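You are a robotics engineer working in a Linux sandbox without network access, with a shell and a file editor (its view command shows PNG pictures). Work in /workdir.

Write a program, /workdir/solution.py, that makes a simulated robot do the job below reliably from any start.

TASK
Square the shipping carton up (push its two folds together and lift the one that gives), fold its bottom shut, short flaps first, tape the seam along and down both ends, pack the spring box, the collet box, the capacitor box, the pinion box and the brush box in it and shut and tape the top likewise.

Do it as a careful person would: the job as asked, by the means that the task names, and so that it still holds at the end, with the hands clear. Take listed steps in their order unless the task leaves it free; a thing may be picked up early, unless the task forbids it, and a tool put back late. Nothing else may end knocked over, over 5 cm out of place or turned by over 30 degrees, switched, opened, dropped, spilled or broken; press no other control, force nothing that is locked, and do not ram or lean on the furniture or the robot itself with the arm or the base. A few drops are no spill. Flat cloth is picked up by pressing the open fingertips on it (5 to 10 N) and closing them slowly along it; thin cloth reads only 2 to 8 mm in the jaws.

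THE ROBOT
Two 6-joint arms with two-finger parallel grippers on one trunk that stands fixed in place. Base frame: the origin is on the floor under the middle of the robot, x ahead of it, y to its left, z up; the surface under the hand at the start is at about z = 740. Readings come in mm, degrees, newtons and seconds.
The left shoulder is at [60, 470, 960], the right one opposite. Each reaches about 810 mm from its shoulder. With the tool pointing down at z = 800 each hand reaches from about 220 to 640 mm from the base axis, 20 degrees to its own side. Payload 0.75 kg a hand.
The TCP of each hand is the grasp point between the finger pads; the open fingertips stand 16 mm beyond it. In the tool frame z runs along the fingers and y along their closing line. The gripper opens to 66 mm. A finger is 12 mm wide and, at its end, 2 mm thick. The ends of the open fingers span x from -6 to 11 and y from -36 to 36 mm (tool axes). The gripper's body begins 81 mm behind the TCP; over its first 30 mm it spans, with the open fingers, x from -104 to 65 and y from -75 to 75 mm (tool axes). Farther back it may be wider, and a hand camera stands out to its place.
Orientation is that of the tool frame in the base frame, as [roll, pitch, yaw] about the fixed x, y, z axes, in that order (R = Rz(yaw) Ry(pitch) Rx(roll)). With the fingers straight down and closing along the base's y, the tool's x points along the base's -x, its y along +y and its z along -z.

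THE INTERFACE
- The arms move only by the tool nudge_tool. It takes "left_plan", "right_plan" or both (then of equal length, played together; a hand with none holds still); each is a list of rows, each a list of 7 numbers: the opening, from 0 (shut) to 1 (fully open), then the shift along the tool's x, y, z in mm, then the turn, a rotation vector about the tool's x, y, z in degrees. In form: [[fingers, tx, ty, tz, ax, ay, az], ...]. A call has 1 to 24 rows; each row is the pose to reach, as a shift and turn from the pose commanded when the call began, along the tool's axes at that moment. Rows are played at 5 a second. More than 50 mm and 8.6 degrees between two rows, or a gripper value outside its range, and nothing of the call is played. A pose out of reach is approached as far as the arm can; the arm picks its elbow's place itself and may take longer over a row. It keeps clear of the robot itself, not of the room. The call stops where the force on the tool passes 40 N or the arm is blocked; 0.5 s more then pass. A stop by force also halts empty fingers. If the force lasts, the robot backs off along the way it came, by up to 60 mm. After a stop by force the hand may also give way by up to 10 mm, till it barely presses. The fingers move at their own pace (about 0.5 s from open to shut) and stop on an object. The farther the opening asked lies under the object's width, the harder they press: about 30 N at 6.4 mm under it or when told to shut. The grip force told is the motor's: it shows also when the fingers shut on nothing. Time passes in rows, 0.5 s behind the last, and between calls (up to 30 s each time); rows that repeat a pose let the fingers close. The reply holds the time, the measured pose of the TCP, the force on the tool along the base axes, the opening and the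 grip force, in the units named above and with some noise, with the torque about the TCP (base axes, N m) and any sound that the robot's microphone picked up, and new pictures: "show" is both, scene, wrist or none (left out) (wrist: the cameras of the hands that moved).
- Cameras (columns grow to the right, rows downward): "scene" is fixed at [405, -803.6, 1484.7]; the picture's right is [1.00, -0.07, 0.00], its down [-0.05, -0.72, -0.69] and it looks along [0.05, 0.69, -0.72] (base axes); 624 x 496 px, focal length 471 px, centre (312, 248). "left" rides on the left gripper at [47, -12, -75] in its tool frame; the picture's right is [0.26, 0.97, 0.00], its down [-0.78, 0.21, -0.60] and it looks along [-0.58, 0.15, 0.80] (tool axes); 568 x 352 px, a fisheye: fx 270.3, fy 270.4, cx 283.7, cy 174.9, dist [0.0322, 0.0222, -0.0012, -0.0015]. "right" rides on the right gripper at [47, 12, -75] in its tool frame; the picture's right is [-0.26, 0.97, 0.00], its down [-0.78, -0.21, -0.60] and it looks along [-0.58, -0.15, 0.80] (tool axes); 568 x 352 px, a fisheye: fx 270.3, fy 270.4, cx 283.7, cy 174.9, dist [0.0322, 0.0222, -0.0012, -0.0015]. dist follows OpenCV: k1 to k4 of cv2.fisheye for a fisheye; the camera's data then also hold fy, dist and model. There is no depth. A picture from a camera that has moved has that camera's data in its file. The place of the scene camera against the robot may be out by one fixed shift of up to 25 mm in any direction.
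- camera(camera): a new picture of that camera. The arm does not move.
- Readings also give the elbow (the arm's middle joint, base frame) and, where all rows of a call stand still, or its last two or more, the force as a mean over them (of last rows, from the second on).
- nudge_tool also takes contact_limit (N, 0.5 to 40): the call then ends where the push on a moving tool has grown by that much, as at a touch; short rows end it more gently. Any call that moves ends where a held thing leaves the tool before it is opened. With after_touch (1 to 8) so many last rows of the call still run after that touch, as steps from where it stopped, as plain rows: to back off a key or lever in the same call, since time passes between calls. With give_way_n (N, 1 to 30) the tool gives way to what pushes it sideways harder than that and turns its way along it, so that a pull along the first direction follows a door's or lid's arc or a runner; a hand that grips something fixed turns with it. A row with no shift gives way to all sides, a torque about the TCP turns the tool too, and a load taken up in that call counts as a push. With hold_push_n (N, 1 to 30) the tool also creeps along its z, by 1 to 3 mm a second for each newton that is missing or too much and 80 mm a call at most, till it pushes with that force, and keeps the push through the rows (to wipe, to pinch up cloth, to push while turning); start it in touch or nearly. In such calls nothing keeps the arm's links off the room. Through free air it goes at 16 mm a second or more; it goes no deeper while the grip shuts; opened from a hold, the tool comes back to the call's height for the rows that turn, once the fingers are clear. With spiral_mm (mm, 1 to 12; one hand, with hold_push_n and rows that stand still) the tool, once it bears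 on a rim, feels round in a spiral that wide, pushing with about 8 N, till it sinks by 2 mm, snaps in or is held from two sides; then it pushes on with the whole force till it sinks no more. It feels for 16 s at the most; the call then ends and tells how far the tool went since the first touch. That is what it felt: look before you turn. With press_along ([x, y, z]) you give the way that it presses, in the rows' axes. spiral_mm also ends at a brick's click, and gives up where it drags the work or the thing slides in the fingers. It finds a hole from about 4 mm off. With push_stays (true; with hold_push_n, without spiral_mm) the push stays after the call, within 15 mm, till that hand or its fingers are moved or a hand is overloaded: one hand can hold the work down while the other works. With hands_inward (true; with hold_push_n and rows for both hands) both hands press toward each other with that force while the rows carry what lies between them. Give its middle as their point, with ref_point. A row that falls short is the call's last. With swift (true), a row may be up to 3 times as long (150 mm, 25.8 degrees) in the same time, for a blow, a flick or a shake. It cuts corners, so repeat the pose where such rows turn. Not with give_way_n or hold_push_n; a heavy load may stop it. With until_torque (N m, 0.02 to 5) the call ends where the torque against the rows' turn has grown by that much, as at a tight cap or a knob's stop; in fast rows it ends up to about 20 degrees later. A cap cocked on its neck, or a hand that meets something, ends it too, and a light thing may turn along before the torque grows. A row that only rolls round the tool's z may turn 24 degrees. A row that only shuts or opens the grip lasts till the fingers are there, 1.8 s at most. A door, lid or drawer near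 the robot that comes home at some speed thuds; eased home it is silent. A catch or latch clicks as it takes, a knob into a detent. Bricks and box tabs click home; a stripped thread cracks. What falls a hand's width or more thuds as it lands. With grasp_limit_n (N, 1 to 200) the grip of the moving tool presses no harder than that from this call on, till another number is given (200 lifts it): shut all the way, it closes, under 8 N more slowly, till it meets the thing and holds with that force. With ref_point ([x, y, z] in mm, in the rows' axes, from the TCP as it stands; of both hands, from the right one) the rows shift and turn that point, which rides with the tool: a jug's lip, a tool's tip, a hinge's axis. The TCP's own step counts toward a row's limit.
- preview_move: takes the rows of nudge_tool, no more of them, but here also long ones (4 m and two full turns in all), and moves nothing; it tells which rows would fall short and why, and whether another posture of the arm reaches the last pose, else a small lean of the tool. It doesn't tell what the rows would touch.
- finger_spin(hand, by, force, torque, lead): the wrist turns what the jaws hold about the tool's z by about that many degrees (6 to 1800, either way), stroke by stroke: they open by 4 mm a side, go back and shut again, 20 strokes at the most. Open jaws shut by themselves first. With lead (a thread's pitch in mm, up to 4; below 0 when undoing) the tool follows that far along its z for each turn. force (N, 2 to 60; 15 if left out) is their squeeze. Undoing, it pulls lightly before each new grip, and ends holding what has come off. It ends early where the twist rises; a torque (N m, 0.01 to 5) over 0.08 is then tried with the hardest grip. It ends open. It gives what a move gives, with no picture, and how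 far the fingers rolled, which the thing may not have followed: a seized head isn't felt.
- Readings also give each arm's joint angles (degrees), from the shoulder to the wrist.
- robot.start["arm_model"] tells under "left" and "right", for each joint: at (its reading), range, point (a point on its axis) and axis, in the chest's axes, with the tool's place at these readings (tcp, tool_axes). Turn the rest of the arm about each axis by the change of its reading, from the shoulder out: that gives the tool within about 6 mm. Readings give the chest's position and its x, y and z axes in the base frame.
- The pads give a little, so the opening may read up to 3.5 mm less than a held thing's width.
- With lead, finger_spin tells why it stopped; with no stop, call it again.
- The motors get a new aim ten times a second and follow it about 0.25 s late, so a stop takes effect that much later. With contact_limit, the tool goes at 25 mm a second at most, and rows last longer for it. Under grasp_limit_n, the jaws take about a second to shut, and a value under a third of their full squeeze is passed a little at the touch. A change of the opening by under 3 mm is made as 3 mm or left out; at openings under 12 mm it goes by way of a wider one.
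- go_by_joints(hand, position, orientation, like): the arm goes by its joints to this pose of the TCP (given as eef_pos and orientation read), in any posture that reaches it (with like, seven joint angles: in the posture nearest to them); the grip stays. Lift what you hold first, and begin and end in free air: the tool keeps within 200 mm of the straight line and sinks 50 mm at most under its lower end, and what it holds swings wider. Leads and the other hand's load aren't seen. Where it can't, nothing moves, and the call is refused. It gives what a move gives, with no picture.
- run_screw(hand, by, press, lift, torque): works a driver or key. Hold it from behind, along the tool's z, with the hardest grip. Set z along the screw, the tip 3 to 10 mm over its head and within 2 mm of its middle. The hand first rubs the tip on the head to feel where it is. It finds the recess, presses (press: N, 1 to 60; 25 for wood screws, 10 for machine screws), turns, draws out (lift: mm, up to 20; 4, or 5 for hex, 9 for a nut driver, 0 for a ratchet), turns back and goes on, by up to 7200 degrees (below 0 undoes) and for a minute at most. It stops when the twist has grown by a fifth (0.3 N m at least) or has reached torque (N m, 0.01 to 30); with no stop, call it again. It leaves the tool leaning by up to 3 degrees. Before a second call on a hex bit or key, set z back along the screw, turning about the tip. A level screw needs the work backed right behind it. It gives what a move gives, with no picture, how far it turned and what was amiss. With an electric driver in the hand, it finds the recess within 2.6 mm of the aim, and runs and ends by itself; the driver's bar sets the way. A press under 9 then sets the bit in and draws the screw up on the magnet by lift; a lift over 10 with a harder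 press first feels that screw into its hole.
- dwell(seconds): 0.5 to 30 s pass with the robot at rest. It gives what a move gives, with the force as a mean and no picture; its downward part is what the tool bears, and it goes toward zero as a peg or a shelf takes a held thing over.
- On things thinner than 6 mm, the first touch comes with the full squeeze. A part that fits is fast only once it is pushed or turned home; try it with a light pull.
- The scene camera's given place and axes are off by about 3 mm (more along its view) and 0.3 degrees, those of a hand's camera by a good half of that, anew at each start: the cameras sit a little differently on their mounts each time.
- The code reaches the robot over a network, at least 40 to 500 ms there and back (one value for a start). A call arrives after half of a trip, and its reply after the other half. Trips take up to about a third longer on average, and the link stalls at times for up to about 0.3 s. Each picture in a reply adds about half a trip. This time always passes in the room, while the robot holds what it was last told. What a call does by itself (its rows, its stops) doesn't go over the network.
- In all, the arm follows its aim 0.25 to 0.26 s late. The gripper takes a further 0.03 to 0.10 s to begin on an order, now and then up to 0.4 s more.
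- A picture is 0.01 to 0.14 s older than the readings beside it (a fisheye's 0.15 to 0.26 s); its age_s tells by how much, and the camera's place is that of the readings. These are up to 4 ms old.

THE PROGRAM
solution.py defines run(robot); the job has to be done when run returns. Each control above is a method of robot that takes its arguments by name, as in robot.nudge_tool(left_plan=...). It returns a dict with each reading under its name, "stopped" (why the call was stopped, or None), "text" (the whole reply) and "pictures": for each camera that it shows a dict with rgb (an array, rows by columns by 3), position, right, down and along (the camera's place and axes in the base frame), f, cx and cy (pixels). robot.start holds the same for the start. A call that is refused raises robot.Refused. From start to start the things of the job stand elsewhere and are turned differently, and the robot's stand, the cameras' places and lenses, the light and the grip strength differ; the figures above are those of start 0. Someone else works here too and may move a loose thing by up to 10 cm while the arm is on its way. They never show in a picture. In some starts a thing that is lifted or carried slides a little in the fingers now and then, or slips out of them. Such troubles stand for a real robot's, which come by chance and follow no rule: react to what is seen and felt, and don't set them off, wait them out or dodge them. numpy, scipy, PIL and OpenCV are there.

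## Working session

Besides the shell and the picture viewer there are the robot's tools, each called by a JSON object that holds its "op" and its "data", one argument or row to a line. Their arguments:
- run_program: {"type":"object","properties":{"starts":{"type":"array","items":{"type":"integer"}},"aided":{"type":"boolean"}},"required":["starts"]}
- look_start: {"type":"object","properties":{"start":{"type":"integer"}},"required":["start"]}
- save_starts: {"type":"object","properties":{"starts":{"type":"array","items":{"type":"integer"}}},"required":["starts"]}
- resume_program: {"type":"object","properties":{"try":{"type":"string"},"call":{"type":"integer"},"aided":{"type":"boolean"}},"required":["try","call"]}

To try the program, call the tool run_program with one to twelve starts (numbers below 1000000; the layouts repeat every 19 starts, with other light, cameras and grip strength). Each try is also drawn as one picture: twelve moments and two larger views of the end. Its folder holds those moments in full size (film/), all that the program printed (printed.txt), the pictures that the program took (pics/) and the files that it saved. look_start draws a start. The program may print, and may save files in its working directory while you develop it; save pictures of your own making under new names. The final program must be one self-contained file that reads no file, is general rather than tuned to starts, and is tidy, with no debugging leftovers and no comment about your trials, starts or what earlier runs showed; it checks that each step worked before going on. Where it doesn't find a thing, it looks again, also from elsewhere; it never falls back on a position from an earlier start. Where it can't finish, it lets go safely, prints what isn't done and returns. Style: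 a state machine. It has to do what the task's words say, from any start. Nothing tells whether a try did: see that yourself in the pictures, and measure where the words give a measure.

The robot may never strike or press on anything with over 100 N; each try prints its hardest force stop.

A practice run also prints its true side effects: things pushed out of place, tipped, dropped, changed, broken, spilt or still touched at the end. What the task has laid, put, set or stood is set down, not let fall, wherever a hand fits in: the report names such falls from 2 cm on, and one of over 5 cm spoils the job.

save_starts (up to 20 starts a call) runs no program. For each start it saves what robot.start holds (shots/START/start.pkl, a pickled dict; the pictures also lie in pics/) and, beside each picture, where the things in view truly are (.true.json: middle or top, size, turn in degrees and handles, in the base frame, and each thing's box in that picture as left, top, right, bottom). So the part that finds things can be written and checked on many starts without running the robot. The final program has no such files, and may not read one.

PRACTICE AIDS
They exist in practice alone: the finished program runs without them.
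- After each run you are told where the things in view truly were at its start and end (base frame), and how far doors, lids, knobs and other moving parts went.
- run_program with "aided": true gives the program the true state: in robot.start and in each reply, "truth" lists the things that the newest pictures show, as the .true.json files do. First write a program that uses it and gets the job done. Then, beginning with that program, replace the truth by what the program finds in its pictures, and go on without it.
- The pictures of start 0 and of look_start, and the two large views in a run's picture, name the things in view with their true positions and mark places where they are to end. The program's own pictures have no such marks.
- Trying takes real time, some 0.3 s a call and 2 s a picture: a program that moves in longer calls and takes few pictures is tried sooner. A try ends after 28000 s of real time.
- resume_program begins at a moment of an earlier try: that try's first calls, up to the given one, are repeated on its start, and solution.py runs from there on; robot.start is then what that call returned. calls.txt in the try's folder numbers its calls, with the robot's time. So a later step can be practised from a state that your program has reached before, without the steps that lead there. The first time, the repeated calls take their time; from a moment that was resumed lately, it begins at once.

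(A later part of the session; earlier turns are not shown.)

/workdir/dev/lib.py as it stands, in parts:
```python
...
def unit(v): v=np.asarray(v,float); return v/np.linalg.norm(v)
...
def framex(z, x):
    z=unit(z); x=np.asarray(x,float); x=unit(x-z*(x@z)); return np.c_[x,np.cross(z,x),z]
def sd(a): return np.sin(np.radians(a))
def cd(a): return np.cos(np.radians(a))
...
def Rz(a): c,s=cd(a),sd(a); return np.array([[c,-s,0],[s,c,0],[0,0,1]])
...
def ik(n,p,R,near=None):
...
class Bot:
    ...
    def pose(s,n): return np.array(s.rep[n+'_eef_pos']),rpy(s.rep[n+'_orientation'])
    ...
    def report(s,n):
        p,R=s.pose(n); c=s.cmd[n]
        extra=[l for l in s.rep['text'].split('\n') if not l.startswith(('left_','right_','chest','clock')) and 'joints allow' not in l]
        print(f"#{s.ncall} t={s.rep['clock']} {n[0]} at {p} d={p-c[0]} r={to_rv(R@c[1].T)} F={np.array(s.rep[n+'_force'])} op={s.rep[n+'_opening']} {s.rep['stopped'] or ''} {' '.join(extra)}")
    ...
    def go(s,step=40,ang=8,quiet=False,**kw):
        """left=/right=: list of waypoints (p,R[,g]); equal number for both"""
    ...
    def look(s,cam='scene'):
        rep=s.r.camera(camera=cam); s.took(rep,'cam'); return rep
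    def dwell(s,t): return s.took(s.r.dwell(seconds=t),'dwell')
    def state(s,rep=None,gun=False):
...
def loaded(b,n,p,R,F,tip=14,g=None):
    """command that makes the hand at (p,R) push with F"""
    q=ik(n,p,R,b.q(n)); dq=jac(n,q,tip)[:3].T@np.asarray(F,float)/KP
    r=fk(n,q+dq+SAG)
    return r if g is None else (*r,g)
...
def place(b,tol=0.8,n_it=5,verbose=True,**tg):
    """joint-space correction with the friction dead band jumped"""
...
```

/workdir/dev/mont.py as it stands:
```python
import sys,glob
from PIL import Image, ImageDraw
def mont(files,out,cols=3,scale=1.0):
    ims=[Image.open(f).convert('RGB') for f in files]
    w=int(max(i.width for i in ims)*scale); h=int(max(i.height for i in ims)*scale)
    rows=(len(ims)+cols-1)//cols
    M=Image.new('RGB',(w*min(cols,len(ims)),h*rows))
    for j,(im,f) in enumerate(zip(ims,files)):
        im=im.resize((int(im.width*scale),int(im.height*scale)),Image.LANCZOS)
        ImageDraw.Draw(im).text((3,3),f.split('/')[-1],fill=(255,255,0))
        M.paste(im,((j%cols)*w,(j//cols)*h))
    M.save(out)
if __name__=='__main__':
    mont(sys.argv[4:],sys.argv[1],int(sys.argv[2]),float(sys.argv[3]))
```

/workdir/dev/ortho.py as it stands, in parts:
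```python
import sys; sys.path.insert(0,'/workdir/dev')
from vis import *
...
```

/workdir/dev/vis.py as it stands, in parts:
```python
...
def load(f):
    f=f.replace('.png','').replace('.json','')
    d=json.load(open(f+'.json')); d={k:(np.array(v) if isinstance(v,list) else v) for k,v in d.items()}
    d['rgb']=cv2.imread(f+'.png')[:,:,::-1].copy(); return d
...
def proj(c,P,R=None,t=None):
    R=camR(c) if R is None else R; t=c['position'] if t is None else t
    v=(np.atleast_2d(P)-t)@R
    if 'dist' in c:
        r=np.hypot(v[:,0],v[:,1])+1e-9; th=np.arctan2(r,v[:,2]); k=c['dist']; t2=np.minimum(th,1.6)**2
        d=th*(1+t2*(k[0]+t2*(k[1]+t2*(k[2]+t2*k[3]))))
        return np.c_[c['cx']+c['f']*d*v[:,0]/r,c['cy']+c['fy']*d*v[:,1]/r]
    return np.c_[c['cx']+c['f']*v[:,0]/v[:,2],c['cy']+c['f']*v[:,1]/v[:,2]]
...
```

{"op": "resume_program", "data": {
  "try": "runs/024_start18",
  "call": 44,
  "aided": true
}}

```text
start 18: the program ran to its end; ended at 257 s after 25 calls; force stops 0; side effects: sp carton is still touched; sp carton right is still touched; sp carton back is still touched; sp carton left is still touched; picture: runs/025_start18/film.png
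truly, at the start (base frame, mm): shipping carton middle [463.0, -45.0, 742.0], turned -90.0 degrees; spring box middle [440.0, 269.0, 753.0], turned -82.0 degrees; shipping carton inside top [421.0, -45.0, 818.0], turned -90.0 degrees; collet box middle [370.0, 283.0, 755.0], turned -106.0 degrees; capacitor box middle [462.0, 148.0, 756.0], turned -169.0 degrees; pinion box middle [515.0, 281.0, 758.0], turned -7.0 degrees; brush box middle [593.0, 277.0, 752.0], turned 98.0 degrees; shipping carton front bottom flap middle [377.0, -44.0, 742.0], turned to 0.0 degrees (shut 90.0, open 0.0); shipping carton back bottom flap middle [376.0, -194.0, 751.0], turned to 0.0 degrees (shut 90.0, open 0.0); shipping carton left bottom flap middle [381.0, -9.0, 748.0], turned to 0.0 degrees (shut 90.0, open 0.0); shipping carton right bottom flap middle [380.0, -229.0, 744.0], turned to -0.0 degrees (shut 90.0, open 0.0); shipping carton left wall middle [463.0, -10.0, 748.0], turned to 2.0 degrees (shut 90.0, open 0.0); shipping carton back wall middle [462.0, -195.0, 751.0], turned to 178.0 degrees (shut 90.0, open 0.0); shipping carton right wall middle [462.0, -230.0, 744.0], turned to 2.0 degrees (shut 90.0, open 0.0); shipping carton front top flap middle [550.0, -45.0, 742.0], turned to 0.0 degrees (shut 90.0, open 0.0); shipping carton left top flap middle [546.0, -10.0, 748.0], turned to 0.0 degrees (shut 90.0, open 0.0)
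truly, at the end (base frame, mm): shipping carton middle [471.0, -37.0, 742.0], turned -91.0 degrees; spring box middle [440.0, 269.0, 753.0], turned -82.0 degrees; shipping carton inside top [428.0, -36.0, 818.0], turned -91.0 degrees; collet box middle [370.0, 283.0, 755.0], turned -106.0 degrees; capacitor box middle [462.0, 148.0, 756.0], turned -169.0 degrees; pinion box middle [515.0, 281.0, 758.0], turned -7.0 degrees; brush box middle [593.0, 277.0, 752.0], turned 98.0 degrees; shipping carton left wall middle [471.0, 4.0, 772.0], turned to 21.0 degrees (shut 90.0, open 0.0); shipping carton right wall middle [469.0, -218.0, 769.0], turned to 21.0 degrees (shut 90.0, open 0.0); shipping carton left bottom flap middle [389.0, 5.0, 772.0], turned to 0.0 degrees (shut 90.0, open 0.0); shipping carton left top flap middle [553.0, 3.0, 772.0], turned to 0.0 degrees (shut 90.0, open 0.0); shipping carton back wall middle [469.0, -177.0, 799.0], turned to 159.0 degrees (shut 90.0, open 0.0); shipping carton right bottom flap middle [386.0, -217.0, 769.0], turned to -0.0 degrees (shut 90.0, open 0.0); shipping carton front bottom flap middle [384.0, -36.0, 742.0], turned to 0.7 degrees (shut 90.0, open 0.0); shipping carton back top flap middle [556.0, -178.0, 799.0], turned to 0.0 degrees (shut 90.0, open 0.0); shipping carton back bottom flap middle [383.0, -176.0, 799.0], turned to 0.0 degrees (shut 90.0, open 0.0)
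truly, parts that move: shipping carton front bottom flap turns from 90 (shut) to 0 (open) degrees: 0 at the start, 0 to 0.7 on the way, 0.7 at the end; shipping carton back bottom flap turns from 90 (shut) to 0 (open) degrees: 0 at the start, 0 to 0 on the way, 0 at the end; shipping carton left bottom flap turns from 90 (shut) to 0 (open) degrees: 0 at the start, 0 to 0 on the way, 0 at the end; shipping carton right bottom flap turns from 90 (shut) to 0 (open) degrees: -0 at the start, -0 to -0 on the way, -0 at the end; shipping carton left wall turns from 90 (shut) to 0 (open) degrees: 2 at the start, 2 to 81.7 on the way, 21 at the end; shipping carton back wall turns from 90 (shut) to 0 (open) degrees: 178 at the start, 98.3 to 178 on the way, 159 at the end; shipping carton right wall turns from 90 (shut) to 0 (open) degrees: 2 at the start, 2 to 81.7 on the way, 21 at the end; shipping carton front top flap turns from 90 (shut) to 0 (open) degrees: 0 at the start, 0 to 0 on the way, 0 at the end
#46 C[466.0, -36.0, 742.0] yaw-89.0 tilt0 LW=32 RW=32 LBF=0 LTF=0 BW=148 RBF=-0 FBF=0 BTF=0 BBF=0 
#48 C[467.0, -36.0, 742.0] yaw-90.0 tilt0 LW=14 RW=14 LBF=0 LTF=0 BW=166 RBF=-0 FBF=0 BTF=0 FTF=0 
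#50 C[469.0, -39.0, 743.0] yaw-90.0 tilt1 LW=80 RW=80 LBF=0 LTF=0 RTF=-0 RBF=-0 BW=100 FBF=0 BTF=0 
#52 C[472.0, -40.0, 742.0] yaw-89.0 tilt0 LW=81 RW=81 LBF=0 LTF=0 RTF=-0 RBF=-0 BW=99 FBF=0 BTF=0 
#54 C[470.0, -39.0, 742.0] yaw-90.0 tilt0 LW=49 RW=49 LBF=0 LTF=0 BW=131 RBF=-0 FBF=0 BTF=0 BBF=0 
#56 C[470.0, -37.0, 742.0] yaw-90.0 tilt0 LW=22 RW=22 LBF=0 LTF=0 BW=158 RBF=-0 FBF=0 BTF=0 BBF=0 
#58 C[470.0, -40.0, 743.0] yaw-90.0 tilt1 LW=80 RW=80 LBF=0 LTF=0 RTF=-0 RBF=-0 BW=100 FBF=0 BTF=0 
#63 C[473.0, -42.0, 742.0] yaw-89.0 tilt0 LW=82 RW=82 LBF=0 LTF=0 RTF=-0 RBF=-0 BW=98 FBF=0 BTF=0 
#65 C[471.0, -38.0, 742.0] yaw-91.0 tilt0 LW=48 RW=48 LBF=0 LTF=0 BW=132 RBF=-0 FBF=1 BTF=0 BBF=0 
#67 C[471.0, -37.0, 742.0] yaw-90.0 tilt0 LW=22 RW=22 LBF=0 LTF=0 BW=158 RBF=-0 FBF=1 BTF=0 BBF=0 
#69 C[471.0, -37.0, 742.0] yaw-91.0 tilt0 LW=21 RW=21 LBF=0 LTF=0 BW=159 RBF=-0 FBF=1 BTF=0 BBF=0
```

```bash
cd /workdir && cat > solution.py <<'EOF'
import sys; sys.path.insert(0,'/workdir/dev')
from lib import *
def run(robot):
    b=Bot(robot,('025_start18',48))
    C=np.array([467,-36,740.]); X=np.array([0,-1.,0]); Y=np.cross(Z,X)
    P=lambda x,y,z: C+x*X+y*Y+z*Z
    pl,_=b.pose('left'); pr,_=b.pose('right')
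    RR=framex(-Z*cd(30)-X*sd(30),-Y)
    arc=lambda a,r=150: P(110+r*cd(a),0,3.5+r*sd(a))
    off=np.array([-2.8,-13.9,8.5])
    def to(*A,r=140,F=2): b.go(quiet=True,step=12,right=[loaded(b,'right',arc(a,r)+off,RR,-F*X+2*Z) for a in A]); b.state()
    to(24)
    b.go(quiet=True,left=(pl-20*X+80*Z,None)); b.state()
    RL=framex(-Z*cd(48)+unit(Y+0.3*X)*sd(48),-Y)
    tip=lambda p: p-16*RL[:,2]
    print(ik('left',tip(P(0,-112,4)),RL))
    b.go(quiet=True,left=[(tip(P(-100,-160,120)),RL,0),(tip(P(0,-160,50)),RL),(tip(P(0,-140,30)),RL)])
    place(b,left=(tip(P(0,-108,16)),RL),n_it=3)
    b.go(quiet=True,left=loaded(b,'left',tip(P(0,-108,0)),RL,-12*Z)); b.report('left'); b.state(); b.look('left')
    to(35,50,65,80); to(92); to(80,60,45); to(30,20); b.look('right')
    to(35,50,65,80,95,110); to(100,80,60,45); to(30,20)
    to(35,50,65,80,95,110,125); b.look('right'); to(140); to(120,100,80); to(60); to(45); to(30,20)
EOF
```

```text
(no output)
```

{"op": "resume_program", "data": {
  "try": "runs/025_start18",
  "call": 48,
  "aided": true
}}

```text
start 18: the program ran to its end; ended at 109 s after 40 calls; force stops 0; side effects: sp carton front bottom is still touched; picture: runs/026_start18/film.png
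truly, at the start (base frame, mm): shipping carton middle [463.0, -45.0, 742.0], turned -90.0 degrees; spring box middle [440.0, 269.0, 753.0], turned -82.0 degrees; shipping carton inside top [421.0, -45.0, 818.0], turned -90.0 degrees; collet box middle [370.0, 283.0, 755.0], turned -106.0 degrees; capacitor box middle [462.0, 148.0, 756.0], turned -169.0 degrees; pinion box middle [515.0, 281.0, 758.0], turned -7.0 degrees; brush box middle [593.0, 277.0, 752.0], turned 98.0 degrees; shipping carton front bottom flap middle [377.0, -44.0, 742.0], turned to 0.0 degrees (shut 90.0, open 0.0); shipping carton back bottom flap middle [376.0, -194.0, 751.0], turned to 0.0 degrees (shut 90.0, open 0.0); shipping carton left bottom flap middle [381.0, -9.0, 748.0], turned to 0.0 degrees (shut 90.0, open 0.0); shipping carton right bottom flap middle [380.0, -229.0, 744.0], turned to -0.0 degrees (shut 90.0, open 0.0); shipping carton left wall middle [463.0, -10.0, 748.0], turned to 2.0 degrees (shut 90.0, open 0.0); shipping carton back wall middle [462.0, -195.0, 751.0], turned to 178.0 degrees (shut 90.0, open 0.0); shipping carton right wall middle [462.0, -230.0, 744.0], turned to 2.0 degrees (shut 90.0, open 0.0); shipping carton front top flap middle [550.0, -45.0, 742.0], turned to 0.0 degrees (shut 90.0, open 0.0); shipping carton left top flap middle [546.0, -10.0, 748.0], turned to 0.0 degrees (shut 90.0, open 0.0)
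truly, at the end (base frame, mm): shipping carton middle [466.0, -19.0, 742.0], turned -92.0 degrees; spring box middle [440.0, 269.0, 753.0], turned -82.0 degrees; shipping carton inside top [423.0, -18.0, 818.0], turned -92.0 degrees; collet box middle [370.0, 283.0, 755.0], turned -106.0 degrees; capacitor box middle [461.0, 150.0, 756.0], turned -172.0 degrees; pinion box middle [515.0, 281.0, 758.0], turned -7.0 degrees; brush box middle [593.0, 277.0, 752.0], turned 98.0 degrees; shipping carton front bottom flap middle [379.0, -17.0, 742.0], turned to -0.1 degrees (shut 90.0, open 0.0); shipping carton left bottom flap middle [384.0, 23.0, 770.0], turned to 0.1 degrees (shut 90.0, open 0.0); shipping carton right wall middle [461.0, -201.0, 766.0], turned to 19.0 degrees (shut 90.0, open 0.0); shipping carton right top flap middle [543.0, -203.0, 766.0], turned to -0.0 degrees (shut 90.0, open 0.0); shipping carton back wall middle [462.0, -161.0, 794.0], turned to 161.0 degrees (shut 90.0, open 0.0); shipping carton back bottom flap middle [375.0, -158.0, 794.0], turned to 0.0 degrees (shut 90.0, open 0.0); shipping carton right bottom flap middle [378.0, -198.0, 766.0], turned to -0.0 degrees (shut 90.0, open 0.0); shipping carton left wall middle [467.0, 21.0, 770.0], turned to 19.0 degrees (shut 90.0, open 0.0); shipping carton back top flap middle [548.0, -163.0, 794.0], turned to 0.0 degrees (shut 90.0, open 0.0)
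truly, parts that move: shipping carton front bottom flap turns from 90 (shut) to 0 (open) degrees: 0 at the start, -0.1 to 0.3 on the way, -0.1 at the end; shipping carton back bottom flap turns from 90 (shut) to 0 (open) degrees: 0 at the start, 0 to 0 on the way, 0 at the end; shipping carton left bottom flap turns from 90 (shut) to 0 (open) degrees: 0 at the start, 0 to 0.1 on the way, 0.1 at the end; shipping carton right bottom flap turns from 90 (shut) to 0 (open) degrees: -0 at the start, -0 to -0 on the way, -0 at the end; shipping carton left wall turns from 90 (shut) to 0 (open) degrees: 2 at the start, 2 to 59.4 on the way, 19 at the end; shipping carton back wall turns from 90 (shut) to 0 (open) degrees: 178 at the start, 120.6 to 178 on the way, 161 at the end; shipping carton right wall turns from 90 (shut) to 0 (open) degrees: 2 at the start, 2 to 59.4 on the way, 19 at the end; shipping carton front top flap turns from 90 (shut) to 0 (open) degrees: 0 at the start, 0 to 0.1 on the way, 0.1 at the end
#50 C[468.0, -36.0, 742.0] yaw-90.0 tilt0 LW=20 RW=20 LBF=0 LTF=0 BW=160 RBF=-0 FBF=0 BTF=0 BBF=0 
#52 C[460.0, -19.0, 742.0] yaw-90.0 tilt0 RW=20 LW=20 LBF=0 BW=160 RBF=-0 LTF=0 BTF=0 BBF=0 FBF=0 
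[ 72.9  50.9  84.5 -74.2  39.9 138.9]
   placed left [-1.3  0.6 -2.7] # 56 it 2
#57 t=59.3 l at [348.8 -36.2 763.3] d=[ 5.2 -8.9 25.8] r=[-1.7 -2.1 -0.8] F=[-3.1  6.1 22.9] op=0.0  
#58 C[466.0, -19.0, 742.0] yaw-92.0 tilt0 FBF=-0 LBF=0 RW=19 BW=161 BBF=0 RBF=-0 LW=19 BTF=0 
#61 C[466.0, -19.0, 742.0] yaw-92.0 tilt0 FBF=-0 LBF=0 BW=161 RW=19 BBF=0 BTF=0 LW=19 RTF=-0 RBF=-0 
#63 C[466.0, -19.0, 742.0] yaw-92.0 tilt0 FBF=-0 LBF=0 BW=161 BBF=0 BTF=0 LW=19 RW=19 RTF=-0 RBF=-0 
#65 C[466.0, -19.0, 742.0] yaw-92.0 tilt0 FBF=-0 LBF=0 RW=19 BW=161 BBF=0 RTF=-0 BTF=0 LW=19 RBF=-0 
#67 C[466.0, -19.0, 742.0] yaw-92.0 tilt0 FBF=-0 LBF=0 RW=19 RTF=-0 BW=161 BBF=0 RBF=-0 LW=19 BTF=0 
#70 C[466.0, -19.0, 742.0] yaw-92.0 tilt0 FBF=-0 LBF=0 BW=161 BBF=0 BTF=0 LW=19 RW=19 RBF=-0 RTF=-0 
#72 C[466.0, -19.0, 742.0] yaw-92.0 tilt0 FBF=-0 LBF=0 RW=19 BW=161 BBF=0 RTF=-0 BTF=0 LW=19 RBF=-0 
#74 C[466.0, -19.0, 742.0] yaw-92.0 tilt0 FBF=-0 LBF=0 RW=19 RTF=-0 BW=161 BBF=0 RBF=-0 LW=19 BTF=0 
#77 C[466.0, -19.0, 742.0] yaw-92.0 tilt0 FBF=-0 LBF=0 BW=161 BBF=0 LW=19 BTF=0 RW=19 RBF=-0 LTF=0 
#80 C[466.0, -19.0, 742.0] yaw-92.0 tilt0 FBF=-0 LBF=0 LW=19 BW=161 BBF=0 LTF=0 FTF=0 BTF=0 RBF=-0 
#82 C[466.0, -19.0, 742.0] yaw-92.0 tilt0 FBF=-0 LBF=0 BW=161 RW=19 BTF=0 BBF=0 LW=19 RTF=-0 RBF=-0 
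#84 C[466.0, -19.0, 742.0] yaw-92.0 tilt0 FBF=-0 LBF=0 BW=161 RW=19 BBF=0 BTF=0 RTF=-0 LW=19 RBF=-0 
#86 C[466.0, -19.0, 742.0] yaw-92.0 tilt0 FBF=-0 LBF=0 RW=19 BW=161 BBF=0 RTF=-0 BTF=0 LW=19 RBF=-0 
#88 C[466.0, -19.0, 742.0] yaw-92.0 tilt0 FBF=-0 LBF=0 RW=19 RTF=-0 BW=161 BBF=0 RBF=-0 LW=19 BTF=0
```

```bash
cd /workdir && cat > solution.py <<'EOF'
import sys; sys.path.insert(0,'/workdir/dev')
from lib import *
def run(robot):
    b=Bot(robot,('026_start18',58))
    C=np.array([466,-19,740.]); X=Rz(-92)[:,0]; Y=np.cross(Z,X)
    P=lambda x,y,z: C+x*X+y*Y+z*Z
    RR=framex(-Z*cd(45)-X*sd(45),-Y)
    arc=lambda a,r=150: P(110+r*cd(a),0,3.5+r*sd(a))
    def to(*A,r=128,F=2): b.go(quiet=True,step=15,right=[loaded(b,'right',arc(a,r)-16*RR[:,2],RR,-F*X+2*Z) for a in A]); b.state()
    b.go(quiet=True,right=[(P(310,0,70),RR,0),(P(280,0,45),RR,0)])
    to(12,20,35,50,65,80); to(95); to(80,60,45); to(30,20,12)
    to(20,35,50,65,80,95,110); to(100,80,60,45); to(30,20)
    to(35,50,65,80,95,110,125); b.look('right'); to(140); to(120,100,80); to(60); to(45); to(30,20)
EOF
```

```text
(no output)
```

{"op": "resume_program", "data": {
  "try": "runs/026_start18",
  "call": 58,
  "aided": true
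}}

```text
start 18: the program ran to its end; ended at 102 s after 28 calls; force stops 0; side effects: sp carton front bottom is still touched; sp carton back bottom is still touched; picture: runs/027_start18/film.png
truly, at the start (base frame, mm): shipping carton middle [463.0, -45.0, 742.0], turned -90.0 degrees; spring box middle [440.0, 269.0, 753.0], turned -82.0 degrees; shipping carton inside top [421.0, -45.0, 818.0], turned -90.0 degrees; collet box middle [370.0, 283.0, 755.0], turned -106.0 degrees; capacitor box middle [462.0, 148.0, 756.0], turned -169.0 degrees; pinion box middle [515.0, 281.0, 758.0], turned -7.0 degrees; brush box middle [593.0, 277.0, 752.0], turned 98.0 degrees; shipping carton front bottom flap middle [377.0, -44.0, 742.0], turned to 0.0 degrees (shut 90.0, open 0.0); shipping carton back bottom flap middle [376.0, -194.0, 751.0], turned to 0.0 degrees (shut 90.0, open 0.0); shipping carton left bottom flap middle [381.0, -9.0, 748.0], turned to 0.0 degrees (shut 90.0, open 0.0); shipping carton right bottom flap middle [380.0, -229.0, 744.0], turned to -0.0 degrees (shut 90.0, open 0.0); shipping carton left wall middle [463.0, -10.0, 748.0], turned to 2.0 degrees (shut 90.0, open 0.0); shipping carton back wall middle [462.0, -195.0, 751.0], turned to 178.0 degrees (shut 90.0, open 0.0); shipping carton right wall middle [462.0, -230.0, 744.0], turned to 2.0 degrees (shut 90.0, open 0.0); shipping carton front top flap middle [550.0, -45.0, 742.0], turned to 0.0 degrees (shut 90.0, open 0.0); shipping carton left top flap middle [546.0, -10.0, 748.0], turned to 0.0 degrees (shut 90.0, open 0.0)
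truly, at the end (base frame, mm): shipping carton middle [467.0, -13.0, 742.0], turned -90.0 degrees; shipping carton inside top [425.0, -14.0, 818.0], turned -90.0 degrees; capacitor box middle [462.0, 155.0, 756.0], turned -176.0 degrees; pinion box middle [515.0, 281.0, 758.0], turned -7.0 degrees; shipping carton front bottom flap middle [380.0, -14.0, 742.0], turned to -0.1 degrees (shut 90.0, open 0.0); shipping carton right bottom flap middle [384.0, -99.0, 814.0], turned to -0.0 degrees (shut 90.0, open 0.0); shipping carton right wall middle [467.0, -98.0, 814.0], turned to 110.9 degrees (shut 90.0, open 0.0); shipping carton back bottom flap middle [380.0, 40.0, 884.0], turned to 1.6 degrees (shut 90.0, open 0.0); shipping carton right top flap middle [549.0, -98.0, 814.0], turned to -0.0 degrees (shut 90.0, open 0.0); shipping carton left bottom flap middle [384.0, 125.0, 813.0], turned to 0.1 degrees (shut 90.0, open 0.0); shipping carton back wall middle [467.0, 40.0, 886.0], turned to 69.1 degrees (shut 90.0, open 0.0); shipping carton front top flap middle [553.0, -13.0, 742.0], turned to 0.1 degrees (shut 90.0, open 0.0); shipping carton left wall middle [466.0, 125.0, 813.0], turned to 110.9 degrees (shut 90.0, open 0.0); red tape gun middle [617.0, -394.0, 769.0], turned -11.0 degrees; shipping carton back top flap middle [553.0, 40.0, 886.0], turned to 0.0 degrees (shut 90.0, open 0.0); shipping carton left top flap middle [549.0, 125.0, 813.0], turned to 0.1 degrees (shut 90.0, open 0.0)
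truly, parts that move: shipping carton front bottom flap turns from 90 (shut) to 0 (open) degrees: 0 at the start, -0.1 to 0.3 on the way, -0.1 at the end; shipping carton back bottom flap turns from 90 (shut) to 0 (open) degrees: 0 at the start, 0 to 9.1 on the way, 1.6 at the end; shipping carton left bottom flap turns from 90 (shut) to 0 (open) degrees: 0 at the start, 0 to 0.1 on the way, 0.1 at the end; shipping carton right bottom flap turns from 90 (shut) to 0 (open) degrees: -0 at the start, -0 to -0 on the way, -0 at the end; shipping carton left wall turns from 90 (shut) to 0 (open) degrees: 2 at the start, 2 to 135 on the way, 110.9 at the end; shipping carton back wall turns from 90 (shut) to 0 (open) degrees: 178 at the start, 45 to 178 on the way, 69.1 at the end; shipping carton right wall turns from 90 (shut) to 0 (open) degrees: 2 at the start, 2 to 135 on the way, 110.9 at the end; shipping carton front top flap turns from 90 (shut) to 0 (open) degrees: 0 at the start, 0 to 0.1 on the way, 0.1 at the end
#61 C[465.0, -16.0, 742.0] yaw-91.0 tilt0 FBF=-0 RW=77 RTF=-0 RBF=-0 BW=103 BBF=6 LBF=0 BTF=0 LW=77 
#63 C[466.0, -15.0, 742.0] yaw-90.0 tilt0 FBF=-0 RW=92 RTF=-0 RBF=-0 BW=88 BBF=9 BTF=0 LBF=0 LW=92 
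#65 C[466.0, -15.0, 742.0] yaw-90.0 tilt0 FBF=0 RW=92 RBF=-0 RTF=-0 BBF=9 LBF=0 BW=88 LW=92 FTF=0 
#67 C[466.0, -15.0, 742.0] yaw-90.0 tilt0 FBF=0 RBF=-0 BBF=9 RW=92 LBF=0 RTF=-0 BW=88 LW=92 FTF=0 
#69 C[466.0, -15.0, 742.0] yaw-90.0 tilt0 FBF=-0 RW=108 RBF=-0 RTF=-0 BW=72 BBF=3 BTF=0 LBF=0 LW=108 
#71 C[466.0, -15.0, 742.0] yaw-90.0 tilt0 FBF=-0 RBF=-0 RW=108 BBF=3 RTF=-0 LBF=0 BW=72 LW=108 FTF=0 
#73 C[466.0, -15.0, 742.0] yaw-90.0 tilt0 FBF=-0 RBF=-0 RW=108 BBF=3 RTF=-0 LBF=0 BW=72 LW=108 FTF=0 
#75 C[466.0, -15.0, 742.0] yaw-90.0 tilt0 FBF=-0 RW=123 RBF=-0 RTF=-0 BW=57 BBF=2 FTF=0 BTF=0 LBF=0 
#78 C[467.0, -14.0, 742.0] yaw-90.0 tilt0 FBF=-0 RW=135 RBF=-0 RTF=-0 FTF=0 BW=45 BTF=0 BBF=2 LBF=0 LW=135 LTF=0 
#80 C[467.0, -13.0, 742.0] yaw-90.0 tilt0 FBF=-0 RBF=-0 RW=111 RTF=-0 BBF=2 LBF=0 BW=69 LW=111 BTF=0 LTF=0 
#82 C[467.0, -13.0, 742.0] yaw-90.0 tilt0 FBF=-0 RBF=-0 RW=111 RTF=-0 BBF=2 LBF=0 BW=69 FTF=0 LW=111 BTF=0 LTF=0 
#84 C[467.0, -13.0, 742.0] yaw-90.0 tilt0 FBF=-0 RBF=-0 RW=111 BBF=2 RTF=-0 LBF=0 BW=69 FTF=0 LW=111 BTF=0 LTF=0 
#86 C[467.0, -13.0, 742.0] yaw-90.0 tilt0 FBF=-0 RBF=-0 RW=111 BBF=2 RTF=-0 LBF=0 BW=69 FTF=0 LW=111 BTF=0 LTF=0
```

```bash
cd /workdir && cat > solution.py <<'EOF'
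import sys; sys.path.insert(0,'/workdir/dev')
from lib import *
def run(robot):
    b=Bot(robot,('027_start18',67))
    C=np.array([466,-19,740.]); X=Rz(-92)[:,0]; Y=np.cross(Z,X)
    P=lambda x,y,z: C+x*X+y*Y+z*Z
    pl,RL=b.pose('left')
    b.go(quiet=True,right=(P(330,0,150),None))
    b.go(quiet=True,step=10,left=(pl-15*Y+14*Z,None)); b.state()
    b.go(quiet=True,step=10,left=(pl-50*Y+30*Z,None)); b.state()
    b.go(quiet=True,step=20,left=(pl-90*Y+130*Z,None)); b.state()
    b.dwell(20); b.state()
EOF
```

```text
(no output)
```

{"op": "resume_program", "data": {
  "try": "runs/027_start18",
  "call": 67,
  "aided": true
}}

```text
start 18: the program ran to its end; ended at 103 s after 9 calls; force stops 0; side effects: none; picture: runs/028_start18/film.png
truly, at the start (base frame, mm): shipping carton middle [463.0, -45.0, 742.0], turned -90.0 degrees; spring box middle [440.0, 269.0, 753.0], turned -82.0 degrees; shipping carton inside top [421.0, -45.0, 818.0], turned -90.0 degrees; collet box middle [370.0, 283.0, 755.0], turned -106.0 degrees; capacitor box middle [462.0, 148.0, 756.0], turned -169.0 degrees; pinion box middle [515.0, 281.0, 758.0], turned -7.0 degrees; brush box middle [593.0, 277.0, 752.0], turned 98.0 degrees; shipping carton front bottom flap middle [377.0, -44.0, 742.0], turned to 0.0 degrees (shut 90.0, open 0.0); shipping carton back bottom flap middle [376.0, -194.0, 751.0], turned to 0.0 degrees (shut 90.0, open 0.0); shipping carton left bottom flap middle [381.0, -9.0, 748.0], turned to 0.0 degrees (shut 90.0, open 0.0); shipping carton right bottom flap middle [380.0, -229.0, 744.0], turned to -0.0 degrees (shut 90.0, open 0.0); shipping carton left wall middle [463.0, -10.0, 748.0], turned to 2.0 degrees (shut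 90.0, open 0.0); shipping carton back wall middle [462.0, -195.0, 751.0], turned to 178.0 degrees (shut 90.0, open 0.0); shipping carton right wall middle [462.0, -230.0, 744.0], turned to 2.0 degrees (shut 90.0, open 0.0); shipping carton front top flap middle [550.0, -45.0, 742.0], turned to 0.0 degrees (shut 90.0, open 0.0); shipping carton left top flap middle [546.0, -10.0, 748.0], turned to 0.0 degrees (shut 90.0, open 0.0)
truly, at the end (base frame, mm): shipping carton middle [468.0, -4.0, 742.0], turned -92.0 degrees; spring box middle [440.0, 269.0, 753.0], turned -82.0 degrees; shipping carton inside top [425.0, -2.0, 818.0], turned -92.0 degrees; collet box middle [370.0, 283.0, 755.0], turned -106.0 degrees; capacitor box middle [461.0, 150.0, 756.0], turned -172.0 degrees; pinion box middle [515.0, 281.0, 758.0], turned -7.0 degrees; brush box middle [593.0, 277.0, 752.0], turned 98.0 degrees; shipping carton back bottom flap middle [377.0, -113.0, 843.0], turned to 1.1 degrees (shut 90.0, open 0.0); shipping carton left bottom flap middle [387.0, 54.0, 794.0], turned to 0.1 degrees (shut 90.0, open 0.0); shipping carton front bottom flap middle [381.0, -1.0, 742.0], turned to 0.9 degrees (shut 90.0, open 0.0); shipping carton right wall middle [461.0, -172.0, 792.0], turned to 41.0 degrees (shut 90.0, open 0.0); shipping carton right bottom flap middle [379.0, -168.0, 791.0], turned to -0.0 degrees (shut 90.0, open 0.0); shipping carton right top flap middle [544.0, -175.0, 791.0], turned to -0.0 degrees (shut 90.0, open 0.0); red tape gun middle [617.0, -394.0, 769.0], turned -11.0 degrees; shipping carton back wall middle [463.0, -117.0, 844.0], turned to 139.0 degrees (shut 90.0, open 0.0); shipping carton left wall middle [470.0, 51.0, 794.0], turned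 to 41.0 degrees (shut 90.0, open 0.0)
truly, parts that move: shipping carton front bottom flap turns from 90 (shut) to 0 (open) degrees: 0 at the start, -0.1 to 0.9 on the way, 0.9 at the end; shipping carton back bottom flap turns from 90 (shut) to 0 (open) degrees: 0 at the start, 0 to 9.1 on the way, 1.1 at the end; shipping carton left bottom flap turns from 90 (shut) to 0 (open) degrees: 0 at the start, 0 to 0.1 on the way, 0.1 at the end; shipping carton right bottom flap turns from 90 (shut) to 0 (open) degrees: -0 at the start, -0 to -0 on the way, -0 at the end; shipping carton left wall turns from 90 (shut) to 0 (open) degrees: 2 at the start, 2 to 92 on the way, 41 at the end; shipping carton back wall turns from 90 (shut) to 0 (open) degrees: 178 at the start, 88 to 178 on the way, 139 at the end; shipping carton right wall turns from 90 (shut) to 0 (open) degrees: 2 at the start, 2 to 92 on the way, 41 at the end; shipping carton front top flap turns from 90 (shut) to 0 (open) degrees: 0 at the start, 0 to 0.1 on the way, 0.1 at the end
#70 C[468.0, -4.0, 742.0] yaw-92.0 tilt0 FBF=1 LBF=0 BBF=1 RBF=-0 LW=41 BW=139 RW=41 RTF=-0 
#72 C[468.0, -4.0, 742.0] yaw-92.0 tilt0 FBF=1 LBF=0 BBF=1 RBF=-0 LW=41 RW=41 BW=139 RTF=-0 
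#74 C[468.0, -4.0, 742.0] yaw-92.0 tilt0 BBF=1 LBF=0 FBF=1 RW=41 RBF=-0 RTF=-0 BW=139 LW=41 
#76 C[468.0, -4.0, 742.0] yaw-92.0 tilt0 BBF=1 LBF=0 FBF=1 RW=41 RBF=-0 RTF=-0 BW=139 LW=41
```

```bash
cd /workdir && cat > solution.py <<'EOF'
import sys; sys.path.insert(0,'/workdir/dev')
from lib import *
def run(robot):
    b=Bot(robot,('027_start18',86))
    C=np.array([466,-19,740.]); X=Rz(-92)[:,0]; Y=np.cross(Z,X)
    P=lambda x,y,z: C+x*X+y*Y+z*Z
    pl,RL=b.pose('left')
    b.go(quiet=True,right=(P(330,0,150),None))
    b.go(quiet=True,step=5,left=(pl-10*Y+4*Z,None)); b.state()
    b.go(quiet=True,step=10,left=(pl-50*Y+30*Z,None)); b.state()
    b.go(quiet=True,step=20,left=(pl-90*Y+130*Z,None)); b.state()
    b.dwell(20); b.state()
EOF
```

```text
(no output)
```

{"op": "resume_program", "data": {
  "try": "runs/027_start18",
  "call": 86,
  "aided": true
}}

```text
start 18: the program ran to its end; ended at 132 s after 9 calls; force stops 0; side effects: none; picture: runs/029_start18/film.png
truly, at the start (base frame, mm): shipping carton middle [463.0, -45.0, 742.0], turned -90.0 degrees; spring box middle [440.0, 269.0, 753.0], turned -82.0 degrees; shipping carton inside top [421.0, -45.0, 818.0], turned -90.0 degrees; collet box middle [370.0, 283.0, 755.0], turned -106.0 degrees; capacitor box middle [462.0, 148.0, 756.0], turned -169.0 degrees; pinion box middle [515.0, 281.0, 758.0], turned -7.0 degrees; brush box middle [593.0, 277.0, 752.0], turned 98.0 degrees; shipping carton front bottom flap middle [377.0, -44.0, 742.0], turned to 0.0 degrees (shut 90.0, open 0.0); shipping carton back bottom flap middle [376.0, -194.0, 751.0], turned to 0.0 degrees (shut 90.0, open 0.0); shipping carton left bottom flap middle [381.0, -9.0, 748.0], turned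 to 0.0 degrees (shut 90.0, open 0.0); shipping carton right bottom flap middle [380.0, -229.0, 744.0], turned to -0.0 degrees (shut 90.0, open 0.0); shipping carton left wall middle [463.0, -10.0, 748.0], turned to 2.0 degrees (shut 90.0, open 0.0); shipping carton back wall middle [462.0, -195.0, 751.0], turned to 178.0 degrees (shut 90.0, open 0.0); shipping carton right wall middle [462.0, -230.0, 744.0], turned to 2.0 degrees (shut 90.0, open 0.0); shipping carton front top flap middle [550.0, -45.0, 742.0], turned to 0.0 degrees (shut 90.0, open 0.0); shipping carton left top flap middle [546.0, -10.0, 748.0], turned to 0.0 degrees (shut 90.0, open 0.0)
truly, at the end (base frame, mm): shipping carton middle [467.0, -13.0, 742.0], turned -90.0 degrees; spring box middle [440.0, 269.0, 753.0], turned -82.0 degrees; collet box middle [370.0, 283.0, 755.0], turned -106.0 degrees; pinion box middle [515.0, 281.0, 758.0], turned -7.0 degrees; brush box middle [593.0, 277.0, 752.0], turned 98.0 degrees; shipping carton back bottom flap middle [381.0, -33.0, 893.0], turned to 1.6 degrees (shut 90.0, open 0.0); shipping carton right bottom flap middle [385.0, -135.0, 818.0], turned to -0.0 degrees (shut 90.0, open 0.0); shipping carton front bottom flap middle [380.0, -14.0, 742.0], turned to 0.0 degrees (shut 90.0, open 0.0); shipping carton left bottom flap middle [384.0, 89.0, 818.0], turned to 0.1 degrees (shut 90.0, open 0.0); shipping carton back wall middle [467.0, -33.0, 894.0], turned to 97.5 degrees (shut 90.0, open 0.0); red tape gun middle [617.0, -394.0, 769.0], turned -11.0 degrees; shipping carton right wall middle [467.0, -135.0, 818.0], turned to 82.5 degrees (shut 90.0, open 0.0); shipping carton right top flap middle [550.0, -135.0, 818.0], turned to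 -0.0 degrees (shut 90.0, open 0.0); shipping carton left wall middle [467.0, 89.0, 818.0], turned to 82.5 degrees (shut 90.0, open 0.0); shipping carton back top flap middle [553.0, -33.0, 894.0], turned to 0.0 degrees (shut 90.0, open 0.0); shipping carton left top flap middle [549.0, 89.0, 818.0], turned to 0.1 degrees (shut 90.0, open 0.0)
truly, parts that move: shipping carton front bottom flap turns from 90 (shut) to 0 (open) degrees: 0 at the start, -0.1 to 0.3 on the way, 0 at the end; shipping carton back bottom flap turns from 90 (shut) to 0 (open) degrees: 0 at the start, 0 to 8.8 on the way, 1.6 at the end; shipping carton left bottom flap turns from 90 (shut) to 0 (open) degrees: 0 at the start, 0 to 0.1 on the way, 0.1 at the end; shipping carton right bottom flap turns from 90 (shut) to 0 (open) degrees: -0 at the start, -0 to -0 on the way, -0 at the end; shipping carton left wall turns from 90 (shut) to 0 (open) degrees: 2 at the start, 2 to 135 on the way, 82.5 at the end; shipping carton back wall turns from 90 (shut) to 0 (open) degrees: 178 at the start, 45 to 178 on the way, 97.5 at the end; shipping carton right wall turns from 90 (shut) to 0 (open) degrees: 2 at the start, 2 to 135 on the way, 82.5 at the end; shipping carton front top flap turns from 90 (shut) to 0 (open) degrees: 0 at the start, 0 to 0.1 on the way, 0.1 at the end
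#89 C[467.0, -13.0, 742.0] yaw-90.0 tilt0 FBF=0 RBF=-0 BBF=2 RW=103 LBF=0 BW=77 LW=103 FTF=0 RTF=-0 BTF=0 LTF=0 
#91 C[467.0, -13.0, 742.0] yaw-90.0 tilt0 FBF=0 RBF=-0 BBF=2 LBF=0 RW=82 BW=98 LW=82 RTF=-0 FTF=0 LTF=0 
#93 C[467.0, -13.0, 742.0] yaw-90.0 tilt0 BBF=2 RBF=-0 FBF=0 LBF=0 BW=98 RW=82 RTF=-0 LW=82 BTF=0 LTF=0 
#95 C[467.0, -13.0, 742.0] yaw-90.0 tilt0 BBF=2 RBF=-0 FBF=0 LBF=0 BW=98 RW=82 RTF=-0 LW=82 BTF=0 LTF=0
```

```bash
cd /workdir && R=$(ls -d runs/* | tail -1); python3 dev/mont.py view/a.png 2 1.2 $(ls $R/pics/*scene.png | tail -4 | sed -n '1p;4p')
```

```text
(no output)
```

View /workdir/view/a.png

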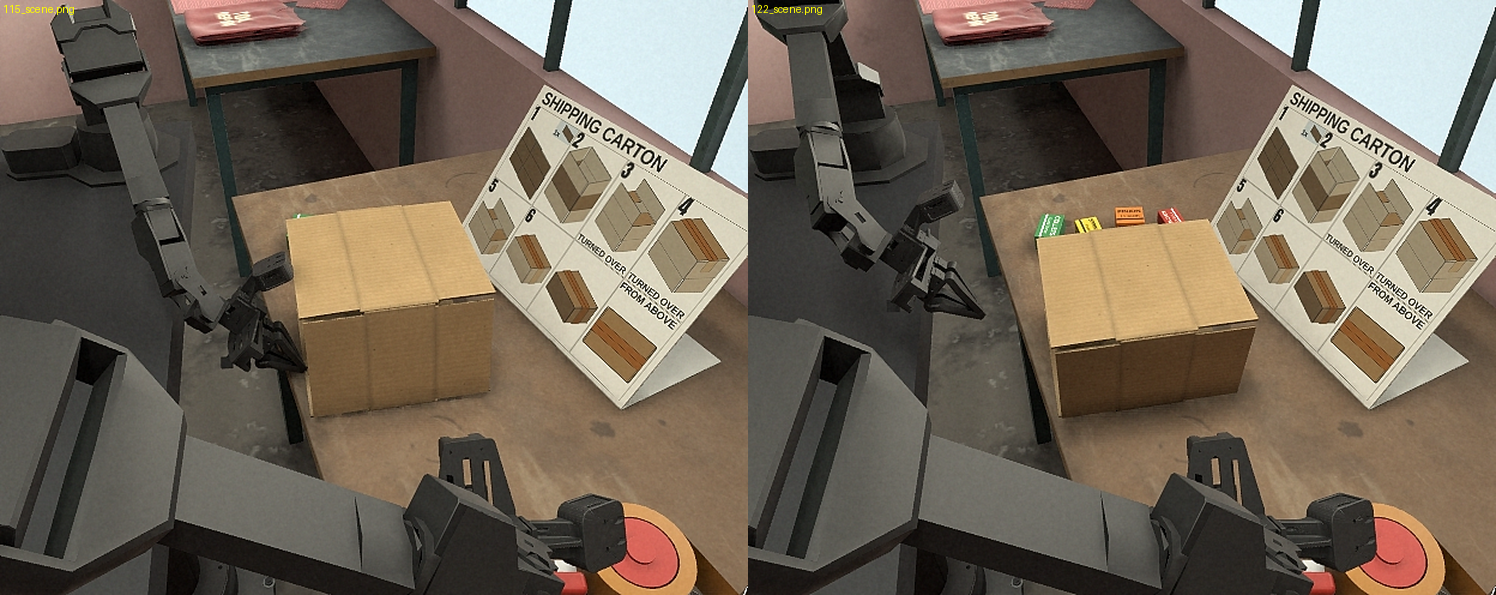

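```bash
cd /workdir
cat > /tmp/lay.py <<'EOF'
import sys,glob,json; sys.path.insert(0,'/workdir/dev')
from vis import *
ims=[]
for s in range(19):
    c=load(f'shots/{s}/pics/000_scene'); k=0.33
    xs=np.arange(900,100,-1/k); ys=np.arange(450,-800,-1/k)
    P=np.stack(np.broadcast_arrays(xs[:,None],ys[None,:],740.),-1)
    uv=proj(c,P.reshape(-1,3)).reshape(len(xs),len(ys),2).astype(np.float32)
    im=cv2.remap(c['rgb'],uv[...,0],uv[...,1],cv2.INTER_LINEAR)
    px=lambda x,y:(int((450-y)*k),int((900-x)*k))
    for x in range(200,900,100):
        for y in range(-700,450,100): cv2.circle(im,px(x,y),3 if (x,y)==(400,0) else 1,(0,255,0),-1)
    cv2.putText(im,str(s),(3,15),0,0.5,(255,255,0),2); ims.append(im)
ims.append(ims[0]*0)
cv2.imwrite('view/a.png',np.vstack([np.hstack(ims[i:i+4]) for i in range(0,20,4)])[:,:,::-1])
EOF
python3 /tmp/lay.py
```

```text
(no output)
```

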